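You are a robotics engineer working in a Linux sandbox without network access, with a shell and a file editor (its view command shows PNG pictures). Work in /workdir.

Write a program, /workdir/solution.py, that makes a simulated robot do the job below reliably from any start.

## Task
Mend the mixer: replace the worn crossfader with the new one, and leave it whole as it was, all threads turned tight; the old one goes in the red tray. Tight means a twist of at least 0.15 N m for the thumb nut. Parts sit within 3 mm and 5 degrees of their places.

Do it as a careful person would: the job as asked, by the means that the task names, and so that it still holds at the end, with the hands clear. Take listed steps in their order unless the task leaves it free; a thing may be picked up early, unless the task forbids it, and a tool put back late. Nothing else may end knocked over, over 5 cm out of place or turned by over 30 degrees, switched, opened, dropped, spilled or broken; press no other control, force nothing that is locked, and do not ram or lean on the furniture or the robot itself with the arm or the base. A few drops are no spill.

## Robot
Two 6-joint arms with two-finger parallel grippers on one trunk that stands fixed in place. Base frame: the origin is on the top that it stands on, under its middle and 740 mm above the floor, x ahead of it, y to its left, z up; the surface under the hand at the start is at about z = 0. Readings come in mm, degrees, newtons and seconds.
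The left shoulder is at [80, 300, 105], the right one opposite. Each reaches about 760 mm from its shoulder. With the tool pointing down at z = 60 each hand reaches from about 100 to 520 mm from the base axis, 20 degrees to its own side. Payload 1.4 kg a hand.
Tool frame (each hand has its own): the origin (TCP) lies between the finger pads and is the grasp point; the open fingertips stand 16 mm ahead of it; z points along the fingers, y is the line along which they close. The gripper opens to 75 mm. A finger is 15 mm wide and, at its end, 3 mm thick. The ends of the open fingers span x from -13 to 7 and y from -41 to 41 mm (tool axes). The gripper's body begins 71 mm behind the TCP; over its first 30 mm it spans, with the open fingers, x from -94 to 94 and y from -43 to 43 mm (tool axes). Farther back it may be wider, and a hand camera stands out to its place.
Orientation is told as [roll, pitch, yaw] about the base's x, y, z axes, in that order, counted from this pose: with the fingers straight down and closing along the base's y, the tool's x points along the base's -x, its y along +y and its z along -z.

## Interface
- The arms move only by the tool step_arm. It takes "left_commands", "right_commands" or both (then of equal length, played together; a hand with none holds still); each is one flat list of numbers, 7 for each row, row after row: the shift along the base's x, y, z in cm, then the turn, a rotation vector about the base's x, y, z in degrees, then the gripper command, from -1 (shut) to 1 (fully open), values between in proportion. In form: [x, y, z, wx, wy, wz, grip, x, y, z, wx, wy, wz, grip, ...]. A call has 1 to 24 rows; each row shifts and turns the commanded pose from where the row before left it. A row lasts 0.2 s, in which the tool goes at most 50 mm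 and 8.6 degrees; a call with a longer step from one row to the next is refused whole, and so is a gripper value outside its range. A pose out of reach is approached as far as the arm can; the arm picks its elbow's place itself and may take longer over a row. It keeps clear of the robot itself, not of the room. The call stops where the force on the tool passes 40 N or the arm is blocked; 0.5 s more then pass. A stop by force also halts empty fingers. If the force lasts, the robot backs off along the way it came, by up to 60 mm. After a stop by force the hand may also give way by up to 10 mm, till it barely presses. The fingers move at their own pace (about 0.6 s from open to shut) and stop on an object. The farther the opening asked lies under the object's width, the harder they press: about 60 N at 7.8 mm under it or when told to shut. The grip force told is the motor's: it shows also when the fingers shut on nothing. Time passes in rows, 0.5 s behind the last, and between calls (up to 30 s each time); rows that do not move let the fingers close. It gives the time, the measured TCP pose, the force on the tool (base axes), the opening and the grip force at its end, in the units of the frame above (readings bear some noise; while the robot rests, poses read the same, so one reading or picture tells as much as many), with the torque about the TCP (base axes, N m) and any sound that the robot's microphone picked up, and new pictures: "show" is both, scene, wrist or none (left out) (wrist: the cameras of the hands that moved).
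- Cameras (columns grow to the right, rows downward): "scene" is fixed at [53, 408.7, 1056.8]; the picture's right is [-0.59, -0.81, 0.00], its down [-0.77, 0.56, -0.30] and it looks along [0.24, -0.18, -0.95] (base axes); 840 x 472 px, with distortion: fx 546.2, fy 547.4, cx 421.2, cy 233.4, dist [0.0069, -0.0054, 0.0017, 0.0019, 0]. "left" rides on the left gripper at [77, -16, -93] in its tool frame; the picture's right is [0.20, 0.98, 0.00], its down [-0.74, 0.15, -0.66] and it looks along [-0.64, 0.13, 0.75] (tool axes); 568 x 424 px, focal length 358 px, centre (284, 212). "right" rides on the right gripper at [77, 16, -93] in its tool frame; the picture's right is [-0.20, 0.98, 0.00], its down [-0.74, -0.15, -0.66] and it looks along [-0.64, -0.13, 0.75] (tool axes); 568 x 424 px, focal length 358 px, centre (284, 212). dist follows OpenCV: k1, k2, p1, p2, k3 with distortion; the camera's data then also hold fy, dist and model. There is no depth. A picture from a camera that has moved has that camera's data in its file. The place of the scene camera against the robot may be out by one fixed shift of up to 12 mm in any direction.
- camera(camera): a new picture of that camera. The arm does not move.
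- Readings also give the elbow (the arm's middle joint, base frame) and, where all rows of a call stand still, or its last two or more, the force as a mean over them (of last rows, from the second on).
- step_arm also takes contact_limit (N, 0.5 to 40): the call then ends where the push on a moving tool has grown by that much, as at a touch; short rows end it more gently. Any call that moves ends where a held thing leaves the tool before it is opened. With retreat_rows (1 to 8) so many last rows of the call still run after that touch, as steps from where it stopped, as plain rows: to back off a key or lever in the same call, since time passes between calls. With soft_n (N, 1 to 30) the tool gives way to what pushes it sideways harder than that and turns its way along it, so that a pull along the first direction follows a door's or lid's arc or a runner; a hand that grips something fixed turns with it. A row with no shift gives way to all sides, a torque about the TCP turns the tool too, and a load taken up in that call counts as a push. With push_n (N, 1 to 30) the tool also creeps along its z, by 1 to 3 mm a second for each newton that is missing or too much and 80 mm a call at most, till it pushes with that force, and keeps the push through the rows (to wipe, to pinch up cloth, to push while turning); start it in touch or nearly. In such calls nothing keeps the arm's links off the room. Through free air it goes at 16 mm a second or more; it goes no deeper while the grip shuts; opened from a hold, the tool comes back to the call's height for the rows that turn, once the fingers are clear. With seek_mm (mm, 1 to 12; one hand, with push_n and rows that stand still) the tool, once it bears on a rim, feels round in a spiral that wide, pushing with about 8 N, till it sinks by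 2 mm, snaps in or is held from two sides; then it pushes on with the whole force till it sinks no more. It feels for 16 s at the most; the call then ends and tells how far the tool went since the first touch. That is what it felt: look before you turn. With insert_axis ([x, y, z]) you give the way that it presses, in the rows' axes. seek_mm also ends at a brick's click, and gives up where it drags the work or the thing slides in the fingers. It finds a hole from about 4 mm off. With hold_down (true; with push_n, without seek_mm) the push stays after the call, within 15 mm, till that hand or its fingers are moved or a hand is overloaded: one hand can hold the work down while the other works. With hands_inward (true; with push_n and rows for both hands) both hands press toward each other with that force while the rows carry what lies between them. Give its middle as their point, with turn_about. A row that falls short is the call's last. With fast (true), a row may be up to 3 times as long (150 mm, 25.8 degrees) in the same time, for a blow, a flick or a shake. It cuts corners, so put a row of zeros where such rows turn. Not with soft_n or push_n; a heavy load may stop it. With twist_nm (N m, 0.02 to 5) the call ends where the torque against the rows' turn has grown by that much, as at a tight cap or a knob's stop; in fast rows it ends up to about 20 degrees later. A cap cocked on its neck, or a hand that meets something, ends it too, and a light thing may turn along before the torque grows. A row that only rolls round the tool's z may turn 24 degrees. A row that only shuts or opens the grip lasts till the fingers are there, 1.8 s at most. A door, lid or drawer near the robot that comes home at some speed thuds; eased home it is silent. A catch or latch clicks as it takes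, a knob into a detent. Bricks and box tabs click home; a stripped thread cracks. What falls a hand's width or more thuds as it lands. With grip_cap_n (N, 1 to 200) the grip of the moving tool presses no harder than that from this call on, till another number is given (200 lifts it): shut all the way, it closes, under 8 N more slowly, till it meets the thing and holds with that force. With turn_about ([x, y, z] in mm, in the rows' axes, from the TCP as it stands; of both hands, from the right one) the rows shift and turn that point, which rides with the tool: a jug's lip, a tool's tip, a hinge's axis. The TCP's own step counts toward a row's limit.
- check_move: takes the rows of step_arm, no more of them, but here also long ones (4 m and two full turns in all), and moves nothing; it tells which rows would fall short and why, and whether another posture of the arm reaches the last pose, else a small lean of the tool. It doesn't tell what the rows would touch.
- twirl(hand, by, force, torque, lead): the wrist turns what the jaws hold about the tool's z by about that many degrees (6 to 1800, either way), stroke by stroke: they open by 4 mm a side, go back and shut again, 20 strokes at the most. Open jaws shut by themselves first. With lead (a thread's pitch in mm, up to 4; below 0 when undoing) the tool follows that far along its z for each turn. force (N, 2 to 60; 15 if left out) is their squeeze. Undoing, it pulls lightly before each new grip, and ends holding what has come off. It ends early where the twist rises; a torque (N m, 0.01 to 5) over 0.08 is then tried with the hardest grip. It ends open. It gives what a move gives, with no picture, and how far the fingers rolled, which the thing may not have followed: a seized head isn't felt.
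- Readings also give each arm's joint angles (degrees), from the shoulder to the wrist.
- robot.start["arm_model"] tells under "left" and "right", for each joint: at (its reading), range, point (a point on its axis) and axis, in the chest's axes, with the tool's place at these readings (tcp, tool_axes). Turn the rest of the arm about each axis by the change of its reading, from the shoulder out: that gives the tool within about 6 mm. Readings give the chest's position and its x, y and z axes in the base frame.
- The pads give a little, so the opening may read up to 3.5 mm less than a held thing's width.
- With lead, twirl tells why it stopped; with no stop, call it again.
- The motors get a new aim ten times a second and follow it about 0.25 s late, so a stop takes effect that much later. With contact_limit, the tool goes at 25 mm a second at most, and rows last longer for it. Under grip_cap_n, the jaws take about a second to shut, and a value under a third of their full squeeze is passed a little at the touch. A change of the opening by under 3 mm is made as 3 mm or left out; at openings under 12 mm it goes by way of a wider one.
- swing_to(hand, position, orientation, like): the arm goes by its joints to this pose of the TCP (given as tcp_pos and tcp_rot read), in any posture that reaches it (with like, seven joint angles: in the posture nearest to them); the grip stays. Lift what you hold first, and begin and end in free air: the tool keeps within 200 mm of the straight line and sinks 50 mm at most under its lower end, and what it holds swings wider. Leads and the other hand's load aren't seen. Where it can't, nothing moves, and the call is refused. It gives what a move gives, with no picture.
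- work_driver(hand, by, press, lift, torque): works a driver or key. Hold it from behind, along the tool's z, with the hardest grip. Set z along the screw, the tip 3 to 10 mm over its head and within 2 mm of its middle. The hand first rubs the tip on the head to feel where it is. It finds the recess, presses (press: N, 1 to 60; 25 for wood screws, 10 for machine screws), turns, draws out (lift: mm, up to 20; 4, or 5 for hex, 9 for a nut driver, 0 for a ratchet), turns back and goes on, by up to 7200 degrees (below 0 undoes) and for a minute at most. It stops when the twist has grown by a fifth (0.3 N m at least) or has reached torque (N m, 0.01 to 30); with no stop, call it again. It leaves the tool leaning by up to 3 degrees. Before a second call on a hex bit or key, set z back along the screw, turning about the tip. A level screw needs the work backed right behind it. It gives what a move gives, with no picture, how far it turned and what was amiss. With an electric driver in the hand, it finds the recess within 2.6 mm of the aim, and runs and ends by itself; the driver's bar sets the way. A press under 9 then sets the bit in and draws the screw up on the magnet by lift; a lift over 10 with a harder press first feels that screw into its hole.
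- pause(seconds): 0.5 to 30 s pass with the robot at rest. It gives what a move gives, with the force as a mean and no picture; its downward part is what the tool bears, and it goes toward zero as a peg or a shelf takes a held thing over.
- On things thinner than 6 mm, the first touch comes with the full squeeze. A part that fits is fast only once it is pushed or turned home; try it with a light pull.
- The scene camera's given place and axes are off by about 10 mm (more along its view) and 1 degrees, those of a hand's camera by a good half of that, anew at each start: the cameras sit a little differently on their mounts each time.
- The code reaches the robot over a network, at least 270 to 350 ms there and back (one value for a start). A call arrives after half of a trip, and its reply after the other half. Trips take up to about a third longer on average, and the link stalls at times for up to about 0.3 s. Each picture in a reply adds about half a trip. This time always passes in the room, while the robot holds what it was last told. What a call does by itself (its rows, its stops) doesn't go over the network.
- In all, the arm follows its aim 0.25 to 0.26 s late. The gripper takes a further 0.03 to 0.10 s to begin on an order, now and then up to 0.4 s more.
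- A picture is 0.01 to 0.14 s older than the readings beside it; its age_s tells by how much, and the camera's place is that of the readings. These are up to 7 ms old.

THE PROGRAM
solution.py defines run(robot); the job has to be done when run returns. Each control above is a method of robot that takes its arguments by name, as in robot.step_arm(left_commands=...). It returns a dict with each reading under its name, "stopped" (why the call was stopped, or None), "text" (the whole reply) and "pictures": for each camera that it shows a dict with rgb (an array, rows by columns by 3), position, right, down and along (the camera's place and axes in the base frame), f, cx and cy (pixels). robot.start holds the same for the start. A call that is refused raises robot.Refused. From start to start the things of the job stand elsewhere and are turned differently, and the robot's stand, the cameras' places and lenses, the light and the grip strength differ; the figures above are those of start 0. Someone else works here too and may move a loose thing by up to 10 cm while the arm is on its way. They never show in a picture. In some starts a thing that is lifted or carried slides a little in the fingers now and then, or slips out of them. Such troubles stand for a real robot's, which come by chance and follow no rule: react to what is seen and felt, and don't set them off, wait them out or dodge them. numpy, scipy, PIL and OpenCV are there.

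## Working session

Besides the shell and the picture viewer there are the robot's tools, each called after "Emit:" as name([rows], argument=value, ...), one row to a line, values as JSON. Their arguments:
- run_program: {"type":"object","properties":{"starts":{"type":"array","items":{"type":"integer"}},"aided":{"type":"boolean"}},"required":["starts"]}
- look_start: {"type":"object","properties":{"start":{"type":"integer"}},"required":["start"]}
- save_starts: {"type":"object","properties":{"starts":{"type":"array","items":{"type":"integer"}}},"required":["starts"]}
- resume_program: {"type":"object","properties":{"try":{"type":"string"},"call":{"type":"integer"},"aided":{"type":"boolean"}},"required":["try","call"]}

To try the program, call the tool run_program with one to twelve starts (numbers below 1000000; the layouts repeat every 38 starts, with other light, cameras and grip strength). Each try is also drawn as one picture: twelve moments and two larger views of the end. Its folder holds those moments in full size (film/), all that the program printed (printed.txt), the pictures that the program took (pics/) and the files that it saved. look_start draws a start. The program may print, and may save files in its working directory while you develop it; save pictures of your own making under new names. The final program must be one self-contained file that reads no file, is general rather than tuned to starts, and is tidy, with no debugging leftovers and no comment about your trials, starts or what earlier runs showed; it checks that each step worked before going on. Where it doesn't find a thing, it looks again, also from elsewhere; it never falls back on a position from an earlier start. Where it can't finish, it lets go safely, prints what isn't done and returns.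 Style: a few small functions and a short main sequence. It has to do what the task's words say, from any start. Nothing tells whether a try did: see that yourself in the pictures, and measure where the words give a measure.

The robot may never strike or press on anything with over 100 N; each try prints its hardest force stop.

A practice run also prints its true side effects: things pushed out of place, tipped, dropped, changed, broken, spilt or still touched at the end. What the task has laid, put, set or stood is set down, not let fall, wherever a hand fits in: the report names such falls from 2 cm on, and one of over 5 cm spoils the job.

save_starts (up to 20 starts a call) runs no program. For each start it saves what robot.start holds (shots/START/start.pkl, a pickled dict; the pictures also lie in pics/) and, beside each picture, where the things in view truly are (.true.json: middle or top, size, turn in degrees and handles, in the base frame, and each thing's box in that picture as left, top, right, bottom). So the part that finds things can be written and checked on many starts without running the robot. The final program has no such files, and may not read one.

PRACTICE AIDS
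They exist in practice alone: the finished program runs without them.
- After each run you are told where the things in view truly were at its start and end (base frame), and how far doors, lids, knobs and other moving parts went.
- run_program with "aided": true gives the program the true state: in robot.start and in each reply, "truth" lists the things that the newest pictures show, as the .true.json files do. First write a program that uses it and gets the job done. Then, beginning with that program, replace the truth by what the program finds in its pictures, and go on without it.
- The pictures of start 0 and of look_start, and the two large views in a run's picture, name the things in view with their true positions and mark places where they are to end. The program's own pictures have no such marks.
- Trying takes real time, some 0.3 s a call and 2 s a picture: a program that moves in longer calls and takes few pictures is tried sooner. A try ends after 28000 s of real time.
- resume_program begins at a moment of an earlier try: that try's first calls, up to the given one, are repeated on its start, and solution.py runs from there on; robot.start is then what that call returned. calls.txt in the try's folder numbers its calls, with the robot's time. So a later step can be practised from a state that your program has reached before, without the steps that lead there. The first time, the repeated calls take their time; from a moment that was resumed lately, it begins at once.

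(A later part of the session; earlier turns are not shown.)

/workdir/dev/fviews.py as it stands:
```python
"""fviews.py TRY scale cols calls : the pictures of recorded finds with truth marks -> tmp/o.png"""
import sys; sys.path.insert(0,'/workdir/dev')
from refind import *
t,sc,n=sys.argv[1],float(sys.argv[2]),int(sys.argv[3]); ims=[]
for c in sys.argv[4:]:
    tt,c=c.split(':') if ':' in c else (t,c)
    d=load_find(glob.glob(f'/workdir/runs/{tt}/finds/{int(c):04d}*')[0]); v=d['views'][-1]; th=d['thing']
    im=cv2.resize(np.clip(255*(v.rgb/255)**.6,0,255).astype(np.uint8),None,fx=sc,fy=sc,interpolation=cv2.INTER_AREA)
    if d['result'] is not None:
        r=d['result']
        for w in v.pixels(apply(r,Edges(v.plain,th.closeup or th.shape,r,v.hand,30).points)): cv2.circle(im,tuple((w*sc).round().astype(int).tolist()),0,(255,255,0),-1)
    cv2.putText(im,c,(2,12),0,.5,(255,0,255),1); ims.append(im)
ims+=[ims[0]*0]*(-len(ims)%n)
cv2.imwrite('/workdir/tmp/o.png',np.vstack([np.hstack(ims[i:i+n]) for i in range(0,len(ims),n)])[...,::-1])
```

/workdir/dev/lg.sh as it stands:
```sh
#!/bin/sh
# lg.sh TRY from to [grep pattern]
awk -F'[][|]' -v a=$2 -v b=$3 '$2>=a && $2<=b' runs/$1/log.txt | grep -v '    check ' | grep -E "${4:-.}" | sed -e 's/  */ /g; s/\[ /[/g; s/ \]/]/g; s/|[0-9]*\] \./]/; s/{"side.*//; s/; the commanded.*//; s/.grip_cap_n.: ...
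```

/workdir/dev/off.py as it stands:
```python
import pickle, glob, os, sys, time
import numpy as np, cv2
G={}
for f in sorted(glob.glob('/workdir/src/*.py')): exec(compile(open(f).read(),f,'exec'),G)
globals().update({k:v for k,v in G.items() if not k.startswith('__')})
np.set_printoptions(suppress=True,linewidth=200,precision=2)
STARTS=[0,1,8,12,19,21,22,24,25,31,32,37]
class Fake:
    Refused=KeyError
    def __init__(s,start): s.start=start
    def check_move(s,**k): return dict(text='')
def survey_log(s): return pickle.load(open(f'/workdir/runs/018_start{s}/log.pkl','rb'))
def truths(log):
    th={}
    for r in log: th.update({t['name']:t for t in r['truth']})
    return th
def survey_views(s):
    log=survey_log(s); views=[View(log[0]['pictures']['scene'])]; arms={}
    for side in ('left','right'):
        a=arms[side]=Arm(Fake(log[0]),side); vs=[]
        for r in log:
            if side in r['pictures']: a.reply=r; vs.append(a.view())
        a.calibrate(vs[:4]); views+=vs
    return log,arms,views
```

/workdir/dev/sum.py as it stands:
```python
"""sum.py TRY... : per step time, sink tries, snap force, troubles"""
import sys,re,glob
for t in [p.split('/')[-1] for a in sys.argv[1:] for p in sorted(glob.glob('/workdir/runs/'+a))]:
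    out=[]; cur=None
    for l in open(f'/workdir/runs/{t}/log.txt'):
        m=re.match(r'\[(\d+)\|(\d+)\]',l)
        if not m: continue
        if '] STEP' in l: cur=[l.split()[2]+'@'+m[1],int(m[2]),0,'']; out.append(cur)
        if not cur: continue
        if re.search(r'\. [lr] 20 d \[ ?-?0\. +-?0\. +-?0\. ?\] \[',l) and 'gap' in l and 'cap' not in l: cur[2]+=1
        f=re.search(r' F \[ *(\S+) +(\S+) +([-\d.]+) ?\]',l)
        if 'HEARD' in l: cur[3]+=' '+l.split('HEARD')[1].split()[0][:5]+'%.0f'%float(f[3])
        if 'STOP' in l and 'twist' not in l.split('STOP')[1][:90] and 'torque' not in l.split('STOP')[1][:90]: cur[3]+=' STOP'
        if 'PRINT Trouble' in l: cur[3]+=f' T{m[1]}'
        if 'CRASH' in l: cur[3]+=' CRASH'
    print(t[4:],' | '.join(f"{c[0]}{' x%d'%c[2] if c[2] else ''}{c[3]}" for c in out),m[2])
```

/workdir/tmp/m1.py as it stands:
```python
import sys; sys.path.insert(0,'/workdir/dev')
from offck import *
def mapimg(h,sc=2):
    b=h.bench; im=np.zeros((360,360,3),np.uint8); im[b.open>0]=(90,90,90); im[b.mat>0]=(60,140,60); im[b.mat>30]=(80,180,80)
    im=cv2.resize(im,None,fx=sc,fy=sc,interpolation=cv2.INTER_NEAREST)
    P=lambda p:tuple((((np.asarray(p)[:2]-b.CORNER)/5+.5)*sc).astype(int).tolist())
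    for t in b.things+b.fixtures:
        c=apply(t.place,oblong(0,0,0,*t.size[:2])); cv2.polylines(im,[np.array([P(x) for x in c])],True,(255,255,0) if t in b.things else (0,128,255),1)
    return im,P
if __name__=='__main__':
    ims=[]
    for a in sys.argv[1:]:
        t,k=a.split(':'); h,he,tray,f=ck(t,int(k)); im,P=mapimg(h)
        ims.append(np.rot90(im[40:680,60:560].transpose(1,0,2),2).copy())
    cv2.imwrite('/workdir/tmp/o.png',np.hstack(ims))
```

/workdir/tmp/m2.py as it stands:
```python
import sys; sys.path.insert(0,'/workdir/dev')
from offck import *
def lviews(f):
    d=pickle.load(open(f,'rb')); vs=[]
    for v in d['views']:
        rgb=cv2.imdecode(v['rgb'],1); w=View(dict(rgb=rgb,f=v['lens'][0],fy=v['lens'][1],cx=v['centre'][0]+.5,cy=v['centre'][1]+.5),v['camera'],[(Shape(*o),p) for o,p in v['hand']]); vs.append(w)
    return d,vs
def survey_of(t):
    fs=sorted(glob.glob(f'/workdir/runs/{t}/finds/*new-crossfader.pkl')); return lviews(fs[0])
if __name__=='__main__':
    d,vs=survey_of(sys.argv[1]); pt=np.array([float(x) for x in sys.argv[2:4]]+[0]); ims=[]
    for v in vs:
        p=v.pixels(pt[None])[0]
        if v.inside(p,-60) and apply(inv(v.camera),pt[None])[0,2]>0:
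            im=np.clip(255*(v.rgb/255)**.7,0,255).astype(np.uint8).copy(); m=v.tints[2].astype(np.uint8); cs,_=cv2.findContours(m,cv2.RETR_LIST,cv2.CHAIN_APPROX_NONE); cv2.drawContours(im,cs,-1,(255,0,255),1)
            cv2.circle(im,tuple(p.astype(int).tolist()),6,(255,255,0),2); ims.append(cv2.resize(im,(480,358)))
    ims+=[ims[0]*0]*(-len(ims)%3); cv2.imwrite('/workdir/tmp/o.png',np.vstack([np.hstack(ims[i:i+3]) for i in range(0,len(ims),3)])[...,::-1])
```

Emit:
run_program(starts=[343,345,347,353,354,356,370,375,361,367])

```text
start 343: the program ran to its end; ended at 2394 s after 800 calls; force stops 0; side effects: none; picture: runs/049_start343/film.png
truly, at the start (base frame, mm): scratch mixer middle [295.0, 89.0, 38.0], turned -139.0 degrees; face plate middle [246.0, 145.0, 69.0], turned -139.0 degrees; new crossfader middle [125.0, -33.0, 10.0], turned -70.0 degrees; thumb nut middle [279.0, 237.0, 69.0], turned -139.0 degrees; black fader cap middle [297.0, 141.0, 72.0], turned -139.0 degrees; thumb nut middle [151.0, 125.0, 69.0], turned -139.0 degrees; black fader cap middle [243.0, 94.0, 72.0], turned -139.0 degrees; red fader cap middle [225.0, 169.0, 72.0], turned -139.0 degrees; scrap tray top [395.0, 347.0, 4.0], turned 151.0 degrees; red tray middle [395.0, 347.0, 13.0], turned 151.0 degrees; cable tie tub middle [389.0, -346.0, 56.0], turned -135.0 degrees; jack packet middle [297.0, -424.0, 20.0], turned -128.0 degrees; leaflet middle [718.0, 267.0, 133.0], turned -156.0 degrees; contact cleaner tin middle [212.0, -509.0, 70.0], turned -135.0 degrees
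truly, at the end (base frame, mm): scratch mixer middle [295.0, 89.0, 38.0], turned -139.0 degrees; face plate middle [246.0, 146.0, 69.0], turned -138.0 degrees; new crossfader middle [225.0, 169.0, 54.0], turned -138.0 degrees; thumb nut middle [279.0, 237.0, 69.0], turned -35.0 degrees; black fader cap middle [297.0, 141.0, 72.0], turned -138.0 degrees; black fader cap middle [243.0, 94.0, 72.0], turned -138.0 degrees; red fader cap middle [225.0, 169.0, 72.0], turned -140.0 degrees; worn crossfader middle [398.0, 346.0, 23.0], turned -29.0 degrees; scrap tray top [395.0, 347.0, 4.0], turned 151.0 degrees; jack packet middle [297.0, -424.0, 20.0], turned -128.0 degrees; contact cleaner tin middle [212.0, -509.0, 70.0], turned -135.0 degrees; cable tie tub middle [389.0, -346.0, 56.0], turned -135.0 degrees; red tray middle [395.0, 347.0, 13.0], turned 151.0 degrees
[372] Trouble: the new crossfader is not where it was.
[550] Trouble: the right nut is not where it was.
[800] The mixer is mended.

start 345: the program ran to its end; ended at 2471 s after 854 calls; force stops 0; side effects: none; picture: runs/049_start345/film.png
truly, at the start (base frame, mm): scratch mixer middle [348.0, 110.0, 38.0], turned -123.0 degrees; face plate middle [285.0, 151.0, 69.0], turned -123.0 degrees; new crossfader middle [262.0, 354.0, 10.0], turned 100.0 degrees; thumb nut middle [293.0, 248.0, 69.0], turned -123.0 degrees; black fader cap middle [336.0, 161.0, 72.0], turned -123.0 degrees; thumb nut middle [199.0, 106.0, 69.0], turned -123.0 degrees; black fader cap middle [296.0, 101.0, 72.0], turned -123.0 degrees; red fader cap middle [258.0, 169.0, 72.0], turned -123.0 degrees; worn crossfader middle [258.0, 169.0, 54.0], turned -123.0 degrees; scrap tray top [374.0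, 460.0, 4.0], turned -173.0 degrees; cable tie tub middle [389.0, -276.0, 56.0], turned -135.0 degrees; red tray middle [374.0, 460.0, 13.0], turned -173.0 degrees; jack packet middle [297.0, -354.0, 20.0], turned -128.0 degrees; contact cleaner tin middle [212.0, -438.0, 70.0], turned -135.0 degrees; leaflet middle [800.0, 279.0, 133.0], turned -149.0 degrees
truly, at the end (base frame, mm): scratch mixer middle [345.0, 109.0, 38.0], turned -122.0 degrees; face plate middle [281.0, 149.0, 69.0], turned -123.0 degrees; new crossfader middle [255.0, 166.0, 54.0], turned 57.0 degrees; thumb nut middle [288.0, 246.0, 69.0], turned -42.0 degrees; black fader cap middle [332.0, 160.0, 72.0], turned -123.0 degrees; black fader cap middle [294.0, 99.0, 72.0], turned -123.0 degrees; red fader cap middle [255.0, 166.0, 72.0], turned -123.0 degrees; worn crossfader middle [381.0, 464.0, 23.0], turned -173.0 degrees; scrap tray top [374.0, 460.0, 4.0], turned -173.0 degrees; contact cleaner tin middle [212.0, -438.0, 70.0], turned -135.0 degrees; jack packet middle [297.0, -354.0, 20.0], turned -128.0 degrees; cable tie tub middle [389.0, -276.0, 56.0], turned -135.0 degrees; red tray middle [374.0, 460.0, 13.0], turned -173.0 degrees
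[317] Trouble: there is no way to move the new crossfader.
[692] Trouble: the left cap does not click home.
[854] The mixer is mended.

start 347: the program ran to its end; ended at 1094 s after 472 calls; force stops 0; side effects: none; picture: runs/049_start347/film.png
truly, at the start (base frame, mm): scratch mixer middle [310.0, 202.0, 38.0], turned -144.0 degrees; face plate middle [265.0, 263.0, 69.0], turned -144.0 degrees; new crossfader middle [150.0, 78.0, 10.0], turned -45.0 degrees; thumb nut middle [306.0, 351.0, 69.0], turned -144.0 degrees; black fader cap middle [316.0, 254.0, 72.0], turned -144.0 degrees; thumb nut middle [169.0, 251.0, 69.0], turned -144.0 degrees; black fader cap middle [258.0, 212.0, 72.0], turned -144.0 degrees; red fader cap middle [246.0, 289.0, 72.0], turned -144.0 degrees; worn crossfader middle [246.0, 289.0, 54.0], turned -144.0 degrees; scrap tray top [549.0, 308.0, 4.0], turned -140.0 degrees; cable tie tub middle [460.0, -346.0, 56.0], turned -135.0 degrees; jack packet middle [368.0, -424.0, 20.0], turned -128.0 degrees; red tray middle [549.0, 308.0, 13.0], turned -140.0 degrees; contact cleaner tin middle [283.0, -509.0, 70.0], turned -135.0 degrees; leaflet middle [835.0, 298.0, 133.0], turned -125.0 degrees
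truly, at the end (base frame, mm): scratch mixer middle [310.0, 202.0, 38.0], turned -144.0 degrees; face plate middle [265.0, 263.0, 69.0], turned -144.0 degrees; new crossfader middle [167.0, -103.0, 19.0], turned 91.0 degrees; thumb nut middle [403.0, 10.0, 8.0], turned 163.0 degrees; thumb nut middle [207.0, 49.0, 8.0], turned -113.0 degrees; black fader cap middle [248.0, -109.0, 9.0], turned 90.0 degrees; red fader cap middle [324.0, -87.0, 9.0], turned -31.0 degrees; worn crossfader middle [246.0, 289.0, 54.0], turned -144.0 degrees; scrap tray top [549.0, 308.0, 4.0], turned -140.0 degrees; contact cleaner tin middle [283.0, -509.0, 70.0], turned -135.0 degrees; jack packet middle [368.0, -424.0, 20.0], turned -128.0 degrees; cable tie tub middle [460.0, -346.0, 56.0], turned -135.0 degrees; red tray middle [549.0, 308.0, 13.0], turned -140.0 degrees
[433] Trouble: there is no way to move the face plate.
[472] Not done: lift off the face plate, scrap the worn crossfader, press on the new crossfader, lay on the face pla

start 353: the program ran to its end; ended at 2155 s after 739 calls; force stops 0; side effects: none; picture: runs/049_start353/film.png
truly, at the start (base frame, mm): scratch mixer middle [322.0, 144.0, 38.0], turned -132.0 degrees; face plate middle [267.0, 194.0, 69.0], turned -132.0 degrees; new crossfader middle [186.0, -1.0, 10.0], turned 95.0 degrees; thumb nut middle [289.0, 289.0, 69.0], turned -132.0 degrees; black fader cap middle [318.0, 196.0, 72.0], turned -132.0 degrees; thumb nut middle [175.0, 163.0, 69.0], turned -132.0 degrees; black fader cap middle [270.0, 143.0, 72.0], turned -132.0 degrees; red fader cap middle [243.0, 216.0, 72.0], turned -132.0 degrees; scrap tray top [526.0, 382.0, 4.0], turned -151.0 degrees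; cable tie tub middle [389.0, -346.0, 56.0], turned -135.0 degrees; red tray middle [526.0, 382.0, 13.0], turned -151.0 degrees; jack packet middle [297.0, -424.0, 20.0], turned -128.0 degrees; contact cleaner tin middle [212.0, -509.0, 70.0], turned -135.0 degrees; leaflet middle [832.0, 210.0, 133.0], turned -138.0 degrees
truly, at the end (base frame, mm): scratch mixer middle [323.0, 144.0, 38.0], turned -133.0 degrees; face plate middle [268.0, 195.0, 69.0], turned -132.0 degrees; new crossfader middle [244.0, 216.0, 54.0], turned -133.0 degrees; thumb nut middle [290.0, 289.0, 69.0], turned -36.0 degrees; black fader cap middle [319.0, 196.0, 72.0], turned -133.0 degrees; thumb nut middle [175.0, 164.0, 69.0], turned 139.0 degrees; black fader cap middle [270.0, 143.0, 72.0], turned -133.0 degrees; red fader cap middle [244.0, 216.0, 72.0], turned -133.0 degrees; worn crossfader middle [516.0, 375.0, 23.0], turned -150.0 degrees; scrap tray top [526.0, 382.0, 4.0], turned -151.0 degrees; jack packet middle [297.0, -424.0, 20.0], turned -128.0 degrees; contact cleaner tin middle [212.0, -509.0, 70.0], turned -135.0 degrees; cable tie tub middle [389.0, -346.0, 56.0], turned -135.0 degrees; red tray middle [526.0, 382.0, 13.0], turned -151.0 degrees
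[739] The mixer is mended.

start 354: the program ran to its end; ended at 2051 s after 724 calls; force stops 0; side effects: none; picture: runs/049_start354/film.png
truly, at the start (base frame, mm): scratch mixer middle [341.0, 231.0, 38.0], turned -129.0 degrees; face plate middle [283.0, 278.0, 69.0], turned -129.0 degrees; thumb nut middle [300.0, 374.0, 69.0], turned -129.0 degrees; black fader cap middle [334.0, 283.0, 72.0], turned -129.0 degrees; thumb nut middle [193.0, 241.0, 69.0], turned -129.0 degrees; black fader cap middle [289.0, 227.0, 72.0], turned -129.0 degrees; red fader cap middle [258.0, 298.0, 72.0], turned -129.0 degrees; worn crossfader middle [258.0, 298.0, 54.0], turned -129.0 degrees; scrap tray top [518.0, 388.0, 4.0], turned -143.0 degrees; cable tie tub middle [460.0, -346.0, 56.0], turned -135.0 degrees; jack packet middle [368.0, -424.0, 20.0], turned -128.0 degrees; red tray middle [518.0, 388.0, 13.0], turned -143.0 degrees; contact cleaner tin middle [283.0, -509.0, 70.0], turned -135.0 degrees; leaflet middle [796.0, 317.0, 133.0], turned -153.0 degrees
truly, at the end (base frame, mm): scratch mixer middle [343.0, 233.0, 38.0], turned -130.0 degrees; face plate middle [284.0, 280.0, 69.0], turned -130.0 degrees; new crossfader middle [261.0, 301.0, 54.0], turned -130.0 degrees; thumb nut middle [304.0, 376.0, 69.0], turned -42.0 degrees; black fader cap middle [337.0, 285.0, 72.0], turned -130.0 degrees; thumb nut middle [195.0, 245.0, 69.0], turned 120.0 degrees; black fader cap middle [291.0, 229.0, 72.0], turned -130.0 degrees; red fader cap middle [261.0, 301.0, 72.0], turned -130.0 degrees; worn crossfader middle [520.0, 392.0, 23.0], turned 82.0 degrees; scrap tray top [518.0, 388.0, 4.0], turned -143.0 degrees; contact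 cleaner tin middle [283.0, -509.0, 70.0], turned -135.0 degrees; jack packet middle [368.0, -424.0, 20.0], turned -128.0 degrees; cable tie tub middle [460.0, -346.0, 56.0], turned -135.0 degrees; red tray middle [518.0, 388.0, 13.0], turned -143.0 degrees
[724] The mixer is mended.

start 356: the program ran to its end; ended at 2056 s after 710 calls; force stops 0; side effects: none; picture: runs/049_start356/film.png
truly, at the start (base frame, mm): scratch mixer middle [324.0, 131.0, 38.0], turned -128.0 degrees; face plate middle [265.0, 176.0, 69.0], turned -128.0 degrees; new crossfader middle [159.0, 13.0, 10.0], turned -103.0 degrees; thumb nut middle [279.0, 272.0, 69.0], turned -128.0 degrees; black fader cap middle [316.0, 182.0, 72.0], turned -128.0 degrees; thumb nut middle [175.0, 138.0, 69.0], turned -128.0 degrees; black fader cap middle [272.0, 125.0, 72.0], turned -128.0 degrees; red fader cap middle [239.0, 196.0, 72.0], turned -128.0 degrees; scrap tray top [493.0, 319.0, 4.0], turned -121.0 degrees; cable tie tub middle [460.0, -346.0, 56.0], turned -135.0 degrees; red tray middle [493.0, 319.0, 13.0], turned -121.0 degrees; jack packet middle [368.0, -424.0, 20.0], turned -128.0 degrees; contact cleaner tin middle [283.0, -509.0, 70.0], turned -135.0 degrees; leaflet middle [763.0, 255.0, 133.0], turned -146.0 degrees
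truly, at the end (base frame, mm): scratch mixer middle [324.0, 131.0, 38.0], turned -128.0 degrees; face plate middle [264.0, 178.0, 69.0], turned -128.0 degrees; new crossfader middle [239.0, 196.0, 54.0], turned 52.0 degrees; thumb nut middle [279.0, 273.0, 69.0], turned -33.0 degrees; black fader cap middle [316.0, 183.0, 72.0], turned -128.0 degrees; thumb nut middle [175.0, 138.0, 69.0], turned -26.0 degrees; black fader cap middle [272.0, 126.0, 72.0], turned -128.0 degrees; red fader cap middle [239.0, 196.0, 72.0], turned -128.0 degrees; worn crossfader middle [495.0, 316.0, 23.0], turned -106.0 degrees; scrap tray top [493.0, 319.0, 4.0], turned -121.0 degrees; contact cleaner tin middle [283.0, -509.0, 70.0], turned -135.0 degrees; jack packet middle [368.0, -424.0, 20.0], turned -128.0 degrees; cable tie tub middle [460.0, -346.0, 56.0], turned -135.0 degrees; red tray middle [493.0, 319.0, 13.0], turned -121.0 degrees
[710] The mixer is mended.

start 370: the program ran to its end; ended at 2278 s after 800 calls; force stops 0; side effects: none; picture: runs/049_start370/film.png
truly, at the start (base frame, mm): scratch mixer middle [388.0, 47.0, 38.0], turned -166.0 degrees; face plate middle [369.0, 120.0, 69.0], turned -166.0 degrees; new crossfader middle [235.0, 224.0, 10.0], turned -153.0 degrees; thumb nut middle [440.0, 187.0, 69.0], turned -166.0 degrees; black fader cap middle [413.0, 93.0, 72.0], turned -166.0 degrees; black fader cap middle [344.0, 75.0, 72.0], turned -166.0 degrees; red fader cap middle [361.0, 151.0, 72.0], turned -166.0 degrees; scrap tray top [328.0, 375.0, 4.0], turned -150.0 degrees; cable tie tub middle [389.0, -346.0, 56.0], turned -135.0 degrees; red tray middle [328.0, 375.0, 13.0], turned -150.0 degrees; jack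 packet middle [297.0, -424.0, 20.0], turned -128.0 degrees; contact cleaner tin middle [212.0, -509.0, 70.0], turned -135.0 degrees; leaflet middle [792.0, 248.0, 133.0], turned -143.0 degrees
truly, at the end (base frame, mm): scratch mixer middle [388.0, 48.0, 38.0], turned -165.0 degrees; face plate middle [370.0, 121.0, 69.0], turned -165.0 degrees; new crossfader middle [361.0, 151.0, 54.0], turned -166.0 degrees; thumb nut middle [439.0, 187.0, 69.0], turned -82.0 degrees; black fader cap middle [413.0, 93.0, 72.0], turned -166.0 degrees; thumb nut middle [275.0, 144.0, 69.0], turned -70.0 degrees; black fader cap middle [343.0, 75.0, 72.0], turned -166.0 degrees; red fader cap middle [361.0, 151.0, 72.0], turned -166.0 degrees; worn crossfader middle [336.0, 363.0, 23.0], turned -152.0 degrees; scrap tray top [335.0, 360.0, 4.0], turned -152.0 degrees; jack packet middle [297.0, -424.0, 20.0], turned -128.0 degrees; red tray middle [335.0, 360.0, 13.0], turned -152.0 degrees; contact cleaner tin middle [212.0, -509.0, 70.0], turned -135.0 degrees; cable tie tub middle [389.0, -346.0, 56.0], turned -135.0 degrees
[72] Trouble: the fingers do not get around the new crossfader.
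[800] The mixer is mended.

start 375: the program ran to its end; ended at 2450 s after 923 calls; force stops 0; side effects: none; picture: runs/049_start375/film.png
truly, at the start (base frame, mm): scratch mixer middle [376.0, 106.0, 38.0], turned -144.0 degrees; face plate middle [332.0, 167.0, 69.0], turned -144.0 degrees; new crossfader middle [165.0, 27.0, 10.0], turned 23.0 degrees; thumb nut middle [373.0, 255.0, 69.0], turned -144.0 degrees; black fader cap middle [382.0, 158.0, 72.0], turned -144.0 degrees; thumb nut middle [235.0, 155.0, 69.0], turned -144.0 degrees; black fader cap middle [324.0, 115.0, 72.0], turned -144.0 degrees; red fader cap middle [313.0, 192.0, 72.0], turned -144.0 degrees; worn crossfader middle [313.0, 192.0, 54.0], turned -144.0 degrees; scrap tray top [487.0, 348.0, 4.0], turned -130.0 degrees; cable tie tub middle [460.0, -346.0, 56.0], turned -135.0 degrees; red tray middle [487.0, 348.0, 13.0], turned -130.0 degrees; jack packet middle [368.0, -424.0, 20.0], turned -128.0 degrees; contact cleaner tin middle [283.0, -509.0, 70.0], turned -135.0 degrees; leaflet middle [782.0, 211.0, 133.0], turned -135.0 degrees
truly, at the end (base frame, mm): scratch mixer middle [377.0, 110.0, 38.0], turned -145.0 degrees; face plate middle [334.0, 173.0, 69.0], turned -145.0 degrees; new crossfader middle [316.0, 198.0, 54.0], turned 35.0 degrees; thumb nut middle [378.0, 259.0, 69.0], turned -66.0 degrees; black fader cap middle [385.0, 162.0, 72.0], turned -146.0 degrees; thumb nut middle [238.0, 162.0, 69.0], turned -29.0 degrees; black fader cap middle [326.0, 121.0, 72.0], turned -146.0 degrees; red fader cap middle [316.0, 198.0, 72.0], turned -145.0 degrees; worn crossfader middle [488.0, 349.0, 23.0], turned 95.0 degrees;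 scrap tray top [487.0, 348.0, 4.0], turned -130.0 degrees; contact cleaner tin middle [283.0, -509.0, 70.0], turned -135.0 degrees; jack packet middle [368.0, -424.0, 20.0], turned -128.0 degrees; cable tie tub middle [460.0, -346.0, 56.0], turned -135.0 degrees; red tray middle [487.0, 348.0, 13.0], turned -130.0 degrees
[727] Trouble: the right cap does not click home.
[859] Trouble: the red cap does not click home.
[923] The mixer is mended.

start 361: the program ran to its end; ended at 2534 s after 1164 calls; force stops 0; side effects: none; picture: runs/049_start361/film.png
truly, at the start (base frame, mm): scratch mixer middle [249.0, 42.0, 38.0], turned -178.0 degrees; face plate middle [246.0, 117.0, 69.0], turned -178.0 degrees; new crossfader middle [74.0, -107.0, 10.0], turned -54.0 degrees; thumb nut middle [329.0, 167.0, 69.0], turned -178.0 degrees; black fader cap middle [283.0, 82.0, 72.0], turned -178.0 degrees; thumb nut middle [159.0, 161.0, 69.0], turned -178.0 degrees; black fader cap middle [211.0, 79.0, 72.0], turned -178.0 degrees; red fader cap middle [245.0, 149.0, 72.0], turned -178.0 degrees; worn crossfader middle [245.0, 149.0, 54.0], turned -178.0 degrees; scrap tray top [504.0, 48.0, 4.0], turned -155.0 degrees; red tray middle [504.0, 48.0, 13.0], turned -155.0 degrees; leaflet middle [662.0, -233.0, 133.0], turned -177.0 degrees; cable tie tub middle [-70.0, -420.0, 56.0], turned 180.0 degrees
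truly, at the end (base frame, mm): scratch mixer middle [248.0, 42.0, 38.0], turned -178.0 degrees; face plate middle [246.0, 117.0, 69.0], turned -177.0 degrees; new crossfader middle [244.0, 149.0, 54.0], turned 2.0 degrees; thumb nut middle [329.0, 167.0, 69.0], turned -91.0 degrees; black fader cap middle [283.0, 81.0, 72.0], turned -177.0 degrees; thumb nut middle [159.0, 161.0, 69.0], turned -93.0 degrees; black fader cap middle [211.0, 79.0, 72.0], turned -178.0 degrees; red fader cap middle [244.0, 149.0, 72.0], turned -177.0 degrees; worn crossfader middle [507.0, 43.0, 23.0], turned 176.0 degrees; scrap tray top [504.0, 48.0, 4.0], turned -155.0 degrees; cable tie tub middle [-70.0, -420.0, 56.0], turned 180.0 degrees; jack packet middle [-190.0, -410.0, 20.0], turned -173.0 degrees; red tray middle [504.0, 48.0, 13.0], turned -155.0 degrees
[1164] The mixer is mended.

start 367: the program ran to its end; ended at 2343 s after 674 calls; force stops 0; side effects: none; picture: runs/049_start367/film.png
truly, at the start (base frame, mm): scratch mixer middle [328.0, -227.0, 38.0], turned 132.0 degrees; face plate middle [383.0, -177.0, 69.0], turned 132.0 degrees; new crossfader middle [147.0, -125.0, 10.0], turned 157.0 degrees; thumb nut middle [475.0, -208.0, 69.0], turned 132.0 degrees; black fader cap middle [380.0, -228.0, 72.0], turned 132.0 degrees; thumb nut middle [361.0, -82.0, 69.0], turned 132.0 degrees; black fader cap middle [332.0, -175.0, 72.0], turned 132.0 degrees; red fader cap middle [407.0, -155.0, 72.0], turned 132.0 degrees; worn crossfader middle [407.0, -155.0, 54.0], turned 132.0 degrees; scrap tray top [451.0, -519.0, 4.0], turned 118.0 degrees; red tray middle [451.0, -519.0, 13.0], turned 118.0 degrees; leaflet middle [269.0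, -677.0, 133.0], turned 127.0 degrees
truly, at the end (base frame, mm): scratch mixer middle [328.0, -227.0, 38.0], turned 132.0 degrees; face plate middle [383.0, -177.0, 69.0], turned 132.0 degrees; new crossfader middle [407.0, -155.0, 54.0], turned -48.0 degrees; thumb nut middle [475.0, -208.0, 69.0], turned -119.0 degrees; black fader cap middle [380.0, -228.0, 72.0], turned 132.0 degrees; thumb nut middle [361.0, -82.0, 69.0], turned -100.0 degrees; black fader cap middle [515.0, -360.0, 9.0], turned -129.0 degrees; red fader cap middle [153.0, -139.0, 9.0], turned 133.0 degrees; worn crossfader middle [449.0, -520.0, 23.0], turned -107.0 degrees; scrap tray top [451.0, -519.0, 4.0], turned 118.0 degrees; red tray middle [451.0, -519.0, 13.0], turned 118.0 degrees; leaflet middle [269.0, -677.0, 133.0], turned 127.0 degrees
[612] Trouble: there is no way to move the right cap.
[674] Not done: press on the right cap, press on the red cap.
```

```bash
cd /workdir; python3 dev/sum.py '049*' | cut -c1-330; W=170 sh dev/lg.sh 049_start347 20 480 'plan|PRINT|locate|STEP' | head -70
```

```text
start343 0@27 | 1@95 pop0 | 2@124 pop-0 | 3@152 pop1 | 4@177 | 5@238 | 6@309 | 7@340 pop-2 | 8@364 x1 T372 snap13 | 9@411 x1 | 10@443 x1 | 11@533 x1 T550 | 12@645 x1 snap23 | 13@690 x3 snap18 | 14@746 x2 snap29 2394
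start345 0@26 | 1@35 pop0 | 2@67 pop-1 | 3@95 pop-1 | 4@124 | 5@188 | 6@255 | 7@283 pop-2 | 8@310 x1 T317 snap21 | 9@415 x1 | 10@458 x1 | 11@547 x1 | 12@637 x2 T692 snap25 | 13@768 x1 snap15 | 14@809 x1 snap21 2471
start347 0@26 | 1@190 pop2 | 2@218 pop-1 | 3@242 pop-1 | 4@268 | 5@330 | 6@433 T433 T436 T439 T442 T445 T448 T451 T454 T457 T460 T463 T466 1094
start353 0@26 | 1@83 pop1 | 2@110 pop-0 | 3@135 pop2 | 4@163 | 5@224 | 6@286 | 7@316 pop1 | 8@342 x1 snap12 | 9@376 x1 | 10@408 x1 | 11@492 x1 | 12@582 x3 snap27 | 13@642 x3 snap14 | 14@696 x1 snap28 2155
start354 0@27 | 1@81 pop-1 | 2@110 pop1 | 3@139 pop-1 | 4@166 | 5@229 | 6@291 | 7@321 pop-2 | 8@346 x1 snap19 | 9@380 x1 | 10@414 x1 | 11@505 x1 | 12@595 x1 snap26 | 13@639 x1 snap24 | 14@682 x1 snap15 2051
start356 0@26 | 1@78 pop-1 | 2@104 pop0 | 3@133 pop0 | 4@158 | 5@220 | 6@283 | 7@313 pop-1 | 8@336 x1 snap27 | 9@370 x1 | 10@403 x1 | 11@490 x1 | 12@579 x1 snap13 | 13@621 x1 snap24 | 14@666 x1 snap18 2056
start361 0@26 | 1@494 pop-3 | 2@526 pop-1 | 3@554 pop-1 | 4@583 | 5@647 | 6@709 | 7@738 pop-2 | 8@763 x1 snap18 | 9@800 x2 | 10@841 x1 | 11@926 x1 | 12@1015 x1 snap23 | 13@1073 x1 snap23 | 14@1120 x1 snap22 2534
start367 0@27 | 1@57 pop-1 | 2@83 pop-0 | 3@112 pop-2 | 4@142 | 5@204 | 6@269 | 7@298 pop-1 | 8@324 x1 snap13 | 9@357 x1 | 10@387 x1 | 11@474 x1 | 12@559 x1 snap12 | 13@598 T612 T617 T622 T627 T632 T637 T642 T647 T652 T657 T662 T667 2343
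start370 0@26 T72 | 1@132 pop-2 | 2@161 pop-1 | 3@187 pop1 | 4@215 | 5@277 | 6@341 | 7@370 pop-1 | 8@399 x2 snap17 | 9@441 x1 | 10@475 x2 | 11@574 x2 | 12@665 x2 snap15 | 13@714 x1 snap12 | 14@754 x1 snap18 2278
start375 0@26 | 1@102 pop-1 | 2@130 pop0 | 3@168 pop0 | 4@198 | 5@261 | 6@324 | 7@354 pop-0 | 8@382 x1 snap26 | 9@420 x1 | 10@451 x1 | 11@540 x1 | 12@628 x1 snap19 | 13@674 x2 T727 snap26 | 14@804 x2 T859 snap3 pop-0 snap27 2450
[26|107] locate mixer at [314.9 207.1 2.4] up [-0. 0. 1.] hd -143 truth []
[26|107] STEP 0 stand_up new crossfader 
[66|107] plan new crossfader w21.4 lean0 to [165.5 89.5 10.] roll -16->-29
[69|150] locate new crossfader at [158.2 80.6 16.2] up [0. -1. -0.] hd 136 truth []
[75|166] plan new crossfader w21.4 lean0 to [165.5 89.5 10.] roll -20->-29
[88|188] locate new crossfader at [167. 89.1 12.7] up [-0. -1. -0.] hd 150 truth []
[92|188] plan new crossfader w7.8 lean30 to [157. -120. 2.8] roll 30->-87
[98|214] locate new crossfader at [171.5 91.3 20.4] up [-0. -1. -0.] hd 149 truth []
[112|214] plan new crossfader w21.4 lean20 to [350.6 -117.2 10.] roll -32->18
[115|235] locate new crossfader at [166.9 85.2 18.8] up [0. -1. -0.] hd 151 truth []
[121|251] plan new crossfader w21.4 lean20 to [350.6 -117.2 10.] roll -35->18
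[132|273] locate new crossfader at [353.7 -121.4 18.3] up [-0. -1. -0.] hd 104 truth []
[146|273] plan new crossfader w21.4 lean30 to [171. -120. 10.] roll 18->13
[148|290] locate new crossfader at [354. -120.6 20.4] up [-0. -1. -0.] hd 104 truth []
[154|306] plan new crossfader w21.4 lean30 to [171. -120. 10.] roll 18->13
[164|324] locate new crossfader at [172.3 -127.9 22.4] up [-0. -1. -0.] hd 91 truth []
[168|324] plan new crossfader w7.8 lean30 to [157. -120. 2.8] roll 82->-87
[171|339] locate new crossfader at [170.5 -127. 22.] up [-0. -1. -0.] hd 90 truth []
[177|355] plan new crossfader w7.8 lean30 to [157. -120. 2.8] roll 83->-87
[188|380] locate new crossfader at [167.7 -119.2 3.2] up [0. -0. 1.] hd -84 truth []
[190|380] STEP 1 pull_off left cap 
[192|380] plan left cap w23.4 lean0 to [160. 80. 0.] roll 38->-5
[204|414] plan left cap w23.4 lean0 to [160. 80. 0.] roll 37->-5
[216|435] locate left cap at [162.9 76.8 -4.7] up [-0. 0. 1.] hd -150 truth []
[218|435] STEP 2 pull_off right cap 
[220|435] plan right cap w23.4 lean0 to [240. -120. 0.] roll 23->108
[229|460] plan right cap w23.4 lean0 to [240. -120. 0.] roll 23->108
[240|481] locate right cap at [241.3 -122.7 9.8] up [-0. -0. 1.] hd 89 truth []
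[242|481] STEP 3 pull_off red cap 
[244|481] plan red cap w13.5 lean10 to [400. 0. 0.] roll 35->84
[254|514] plan red cap w13.5 lean10 to [320. -100. 0.] roll 35->-109
[266|539] locate red cap at [320.4 -99. 1.8] up [-0. -0. 1.] hd 59 truth []
[268|539] STEP 4 unscrew left nut 
[270|539] plan left nut w23.4 lean0 to [400. 0. 0.] roll -21->88
[316|756] plan left nut w23.4 lean0 to [400. 0. 0.] roll -21->88
[328|780] locate left nut at [401.3 0.5 2.6] up [0. -0. 1.] hd 45 truth []
[330|780] STEP 5 unscrew right nut 
[372|780] plan right nut w23.4 lean10 to [200. 40. 0.] roll -29->-1
[418|1021] plan right nut w23.4 lean10 to [200. 40. 0.] roll -29->-1
[431|1046] locate right nut at [201.8 38.5 1.8] up [-0. 0. 1.] hd 135 truth []
[433|1046] STEP 6 lift_off face plate 
[433|1046] PRINT Trouble: there is no way to move the face plate.
[436|1054] PRINT Trouble: there is no way to move the face plate.
[439|1057] PRINT Trouble: there is no way to move the face plate.
[442|1060] PRINT Trouble: there is no way to move the face plate.
[445|1063] PRINT Trouble: there is no way to move the face plate.
[448|1066] PRINT Trouble: there is no way to move the face plate.
[451|1069] PRINT Trouble: there is no way to move the face plate.
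[454|1072] PRINT Trouble: there is no way to move the face plate.
[457|1075] PRINT Trouble: there is no way to move the face plate.
[460|1078] PRINT Trouble: there is no way to move the face plate.
[463|1081] PRINT Trouble: there is no way to move the face plate.
[466|1084] PRINT Trouble: there is no way to move the face plate.
[472|1094] PRINT Not done: lift off the face plate, scrap the worn crossfader, press on the new crossfader, lay on the face plate, screw on the left nut, screw on the rig
```

```bash
cd /workdir && W=170 sh dev/lg.sh 049_start367 20 680 'plan|PRINT|locate|STEP' | grep -E 'right cap|PRINT|STEP' | head -50; cat dev/offck.py; cat tmp/m8.py
```

```text
[27|115] STEP 0 stand_up new crossfader 
[57|183] STEP 1 pull_off left cap 
[83|240] STEP 2 pull_off right cap 
[85|240] plan right cap w13.5 lean0 to [420. -380. 0.] roll 64->-52
[97|278] plan right cap w13.5 lean0 to [420. -380. 0.] roll 63->-52
[110|306] locate right cap at [421.2 -380.5 -3.7] up [0. 0. 1.] hd -135 truth []
[112|306] STEP 3 pull_off red cap 
[142|380] STEP 4 unscrew left nut 
[204|632] STEP 5 unscrew right nut 
[269|910] STEP 6 lift_off face plate 
[298|974] STEP 7 scrap worn crossfader 
[324|1036] STEP 8 press_on new crossfader 
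[357|1107] STEP 9 lay_on face plate 
[387|1192] STEP 10 screw_on left nut 
[474|1506] STEP 11 screw_on right nut 
[559|1815] STEP 12 press_on left cap 
[598|1899] STEP 13 press_on right cap 
[602|1899] plan right cap w13.5 lean0 to [328.9 -178.7 60.] roll -52->63
[608|1922] locate right cap at [270.7 -394.3 -4.1] up [-0. -0. 1.] hd -45 truth []
[610|1922] plan right cap w13.5 lean0 to [328.9 -178.7 60.] roll 18->63
[612|1937] locate right cap at [307. -434.9 3.] up [0. -1. -0.] hd -45 truth []
[612|1937] PRINT Trouble: there is no way to move the right cap.
[617|1954] locate right cap at [219.2 -351.4 10.6] up [0. -0. -1.] hd -48 truth []
[617|1954] PRINT Trouble: there is no way to move the right cap.
[622|1991] locate right cap at [237.6 -358.5 -0.6] up [0. -1. -0.] hd 131 truth []
[622|1991] PRINT Trouble: there is no way to move the right cap.
[627|2029] locate right cap at [258.1 -389.6 10.3] up [-0. 0. -1.] hd 132 truth []
[627|2029] PRINT Trouble: there is no way to move the right cap.
[632|2068] locate right cap at [266.1 -388.9 -0.7] up [-0. -1. -0.] hd 137 truth []
[632|2068] PRINT Trouble: there is no way to move the right cap.
[637|2104] locate right cap at [265.5 -387.6 -0.4] up [-0. -1. -0.] hd 135 truth []
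[637|2104] PRINT Trouble: there is no way to move the right cap.
[642|2140] locate right cap at [256.8 -388.1 10.4] up [-0. 0. -1.] hd 132 truth []
[642|2140] PRINT Trouble: there is no way to move the right cap.
[647|2178] locate right cap at [266.9 -390. -0.6] up [-0. -1. -0.] hd 134 truth []
[647|2178] PRINT Trouble: there is no way to move the right cap.
[652|2204] locate right cap at [266.9 -390. -1.5] up [-0. -1. -0.] hd 133 truth []
[652|2204] PRINT Trouble: there is no way to move the right cap.
[657|2233] locate right cap at [267.7 -390.1 -2.3] up [-0. -1. -0.] hd 134 truth []
[657|2233] PRINT Trouble: there is no way to move the right cap.
[662|2264] locate right cap at [267.4 -390.3 -3.] up [0. -1. -0.] hd 132 truth []
[662|2264] PRINT Trouble: there is no way to move the right cap.
[667|2292] locate right cap at [266.2 -388.5 -2.9] up [0. -1. -0.] hd 132 truth []
[667|2292] PRINT Trouble: there is no way to move the right cap.
[672|2328] locate right cap at [264.1 -386.7 -2.9] up [0. -1. -0.] hd 132 truth []
[674|2343] PRINT Not done: press on the right cap, press on the red cap.
"""offline checkpoint loader: hand, helper, tray, fader = ck(TRY, step)"""
import sys; sys.path.insert(0,'/workdir/dev')
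from off import *
def ck(t,k):
    d=pickle.load(open(f'/workdir/runs/{t}/ck{k:02d}.pkl','rb')); robot=Fake(pickle.load(open('/workdir/shots/0/start.pkl','rb')))
    arms=[Arm(robot,s) for s in (d['side'],'left' if d['side']=='right' else 'right')]
    mixer,tray,fader=Mixer(),red_tray(),crossfader("new crossfader",BLUE,BLUE); al=[mixer,tray,fader,mixer.fader,mixer.plate,*mixer.nuts,*mixer.caps]
    for th,p,r in zip(al,d['places'],d['raised']): th.place,th.raised=p,r
    things=[al[i] for i in d['loose']]; mixer.parts=[al[i] for i in d['parts']]; hands=[]
    for a,b,h in zip(arms,arms[::-1],d['hands']):
        a.mount=h['mount']; bench=Bench.__new__(Bench); bench.things,bench.fixtures=things,robot_parts(a,b); xx,yy=np.meshgrid(*[np.arange(360)*5]*2); bench.cells=np.dstack([xx-600,yy-900,0*xx]); bench.mat,bench.open=h['mat'].astype(np.float32),h['open'].astype(np.float32)
        hands.append(Hand(a,bench,mixer))
    hands[0].helper,hands[1].helper=hands[::-1]
    for th,l in zip(al,d.get("lost",[])): th.lost=l
    return hands[0],hands[1],tray,fader
def why(h,th,g,site=None):
    site=site or h.site_of(th); tools=h.tools(site,g); sl=[h.arm.slack(pose(z=l)@tools).min() for l in (0,20,45,75)]; pts=apply(tools,hand_points(g.opening))
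    return f"w{g.width} lean{g.lean} slack {np.round(sl)} down {tools[0,0,2,2]:.2f} room {h.bench.room(pts,[th,site.host]).min():.0f} body {h.bench.room(pts[...,16:,:],[th]).min():.0f} low {pts[...,4:,2].min():.0f} rate {h.rate(th,site,g)[0]:.0f}"
import sys; sys.path.insert(0,'/workdir/tmp')
from m2 import *
from m1 import mapimg
def fresh(t):
    d,vs=survey_of(t); h,he,tray,f=ck(t,0)
    for x in (h,he): x.bench=Bench(vs,x.bench.things,x.bench.fixtures)
    return h,he,tray,f,d
Hand.rest=lambda s:None
def dry(t):
    h,he,tray,f,d=fresh(t); m=h.mixer; out=[]; t0=time.time()
    for k in range(5):
        if f.place[2,2]>.9 and h.choose(f,h.seats(f)): break
        try: w,site=way_to_stand(h,f,k>0); c=w.choose(f,site)
        except Trouble: c=None
        if not c: out.append('NOWAY fader'); break
        f.place=c[1]; f.place=f.levelled; out.append(f"{w.arm.side[0]}{c[0].lean}>{c[1][:2,3].round()}")
    for p in m.caps+m.nuts+[m.plate]:
        c=h.choose(p,h.spots(p))
        if not c: out.append('NOWAY '+p.name); continue
        m.parts.remove(p); p.place=c[1]; h.bench.things.append(p); out.append(f"{p.name[:6]} {c[0].lean}{'/%d'%c[0].stroke if c[0].stroke else ''}" + (f" margin {h.bench.room(apply(p.place,p.points),[p]):.0f}/{h.bench.least(h.bench.mat,apply(p.place,p.points)):.0f}" if p is m.plate else ''))
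    for p in [f,m.plate]+m.nuts+m.caps:
        if not h.choose(p,h.seats(p)): out.append('NOBACK '+p.name)
    print(t,round(time.time()-t0),' '.join(out).replace('. ',' ').replace('.]',']'))
    im,P=mapimg(h,1)
    for th in d['truth']:
        if 'centre' in th and not any(k in th['name'] for k in('mixer','plate','nut','cap','fader','tray')):
            cv2.polylines(im,[np.array([P(x) for x in apply(pose(*th['centre'],yaw=th['yaw']),oblong(0,0,0,*th['size'][:2]))])],True,(255,0,255),1)
    im=np.rot90(im[20:340,30:280].transpose(1,0,2),2).copy(); cv2.putText(im,t[9:],(4,14),0,.5,(255,255,255),1); return im
if __name__=='__main__':
    from multiprocessing import Pool
    ims=Pool(2).map(dry,sys.argv[1:]); ims+=[ims[0]*0]*(-len(ims)%4); cv2.imwrite('/workdir/tmp/o.png',np.vstack([np.hstack(ims[i:i+4]) for i in range(0,len(ims),4)]))
```

```bash
cd /workdir && W=170 sh dev/lg.sh 049_start367 598 622; python3 dev/fviews.py 049_start367 0.8 3 $(ls runs/049_start367/finds | grep right-cap | cut -c1-4 | sed -n 2,7p)
```

```text
[598] r 6 d [0.1 0.1 50.] [0. 0. 0.] -> [376.8 -227.2 129.5] [-1.7 -10.4 -45.6] gap 31.4 F [0.4 0. -1.1] Tz -0.02 PIC 
[598|1899] STEP 13 press_on right cap 
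[602|1899] plan right cap w13.5 lean0 to [328.9 -178.7 60.] roll -52->63
[604] r 24 d [43.6 -153.4 -5.2] [3.8 13.6 90.3] -> [420.5 -378.6 127.5] [-0.7 -0.1 44.8] gap 31.4 F [2.2 0. 0.4] Tz -0.02 
[605] r 13 d [0.5 -0.1 -46.7] [0. 0. 0.] -> [420.9 -379.6 80.1] [-0.3 -0.1 45.1] gap 31.4 F [-3.5 1.2 -1.4] Tz 0.0 PIC 
[605|1911] find right cap 1 None
[607] r 24 d [-105.4 23. 70.] [-0.4 -0.3 -58.] -> [317.1 -357.4 150.4] [-0.3 -0.5 -12.9] gap 74.8 F [-0.2 -2.2 -0.9] Tz 0.12 
[608] r 6 d [-1.2 0.1 0.2] [0.7 0.5 0.3] -> [315.2 -357.5 151.6] [-0.1 0. -12.6] gap 74.8 F [-1.2 0.2 0.8] Tz 0.01 PIC 
[608|1922] find right cap 1 (array([270.7, -394.3, -4.1]), 135, np.float64(1.0))
[608|1922] locate right cap at [270.7 -394.3 -4.1] up [-0. -0. 1.] hd -45 truth []
[610|1922] plan right cap w13.5 lean0 to [328.9 -178.7 60.] roll 18->63
[612] r 23 d [-44.5 -36.8 -74.6] [0.1 -0. -32.4] -> [270.8 -394.1 76.4] [0.2 0.1 -45.1] gap 31.1 F [-0.4 0.5 -0.6] Tz 0.03 PIC 
[612|1937] find right cap 1 (array([307. , -434.9, 3.]), -45, np.float64(-0.0))
[612|1937] locate right cap at [307. -434.9 3.] up [0. -1. -0.] hd -45 truth []
[612|1937] PRINT Trouble: there is no way to move the right cap.
[613] r 1 d [0. 0. 0.] [0. 0. 0.] -> [270.9 -394.1 76.4] [0.2 0.1 -45.1] gap 31.1 F [0.3 -0.1 -0.4] Tz 0.01 
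[615] r 6 d [0.1 0. 49.9] [0. 0. 0.] -> [269.7 -393.8 123.5] [0.1 0.4 -45.1] gap 31.1 F [0.4 1.4 0.] Tz -0.02 PIC 
[617] r 18 d [-59.7 11.6 26.3] [-0.4 -0.2 16.4] -> [211.3 -382. 151.6] [-0.1 -0.4 -28.8] gap 74.8 F [0.3 0.6 -0.3] Tz 0.0 PIC 
[617|1954] find right cap 1 (array([219.2, -351.4, 10.6]), 132, np.float64(-1.0))
[617|1954] locate right cap at [219.2 -351.4 10.6] up [0. -0. -1.] hd -48 truth []
[617|1954] PRINT Trouble: there is no way to move the right cap.
[618] r 1 d [0. 0. 0.] [0. 0. 0.] -> [211.4 -382. 151.7] [-0.1 -0.4 -28.8] gap 74.8 F [0.1 0. 0.] Tz -0.04 
[620] r 3 d [0. 0. 15.] [0. 0. 0.] -> [211. -381.6 165.4] [-0.1 -0.5 -28.7] gap 74.8 F [-1.8 0.1 -1.4] Tz 0.02 PIC 
[622] r 23 d [-36.9 44.9 -15.2] [0.3 0.4 10.8] -> [174.5 -337.9 151.8] [-0.2 0.2 -18.] gap 74.8 F [-0.6 -0.9 0.1] Tz 0.01 PIC 
[622|1991] find right cap 1 (array([237.6, -358.5, -0.6]), 131, np.float64(-0.0))
[622|1991] locate right cap at [237.6 -358.5 -0.6] up [0. -1. -0.] hd 131 truth []
[622|1991] PRINT Trouble: there is no way to move the right cap.
```

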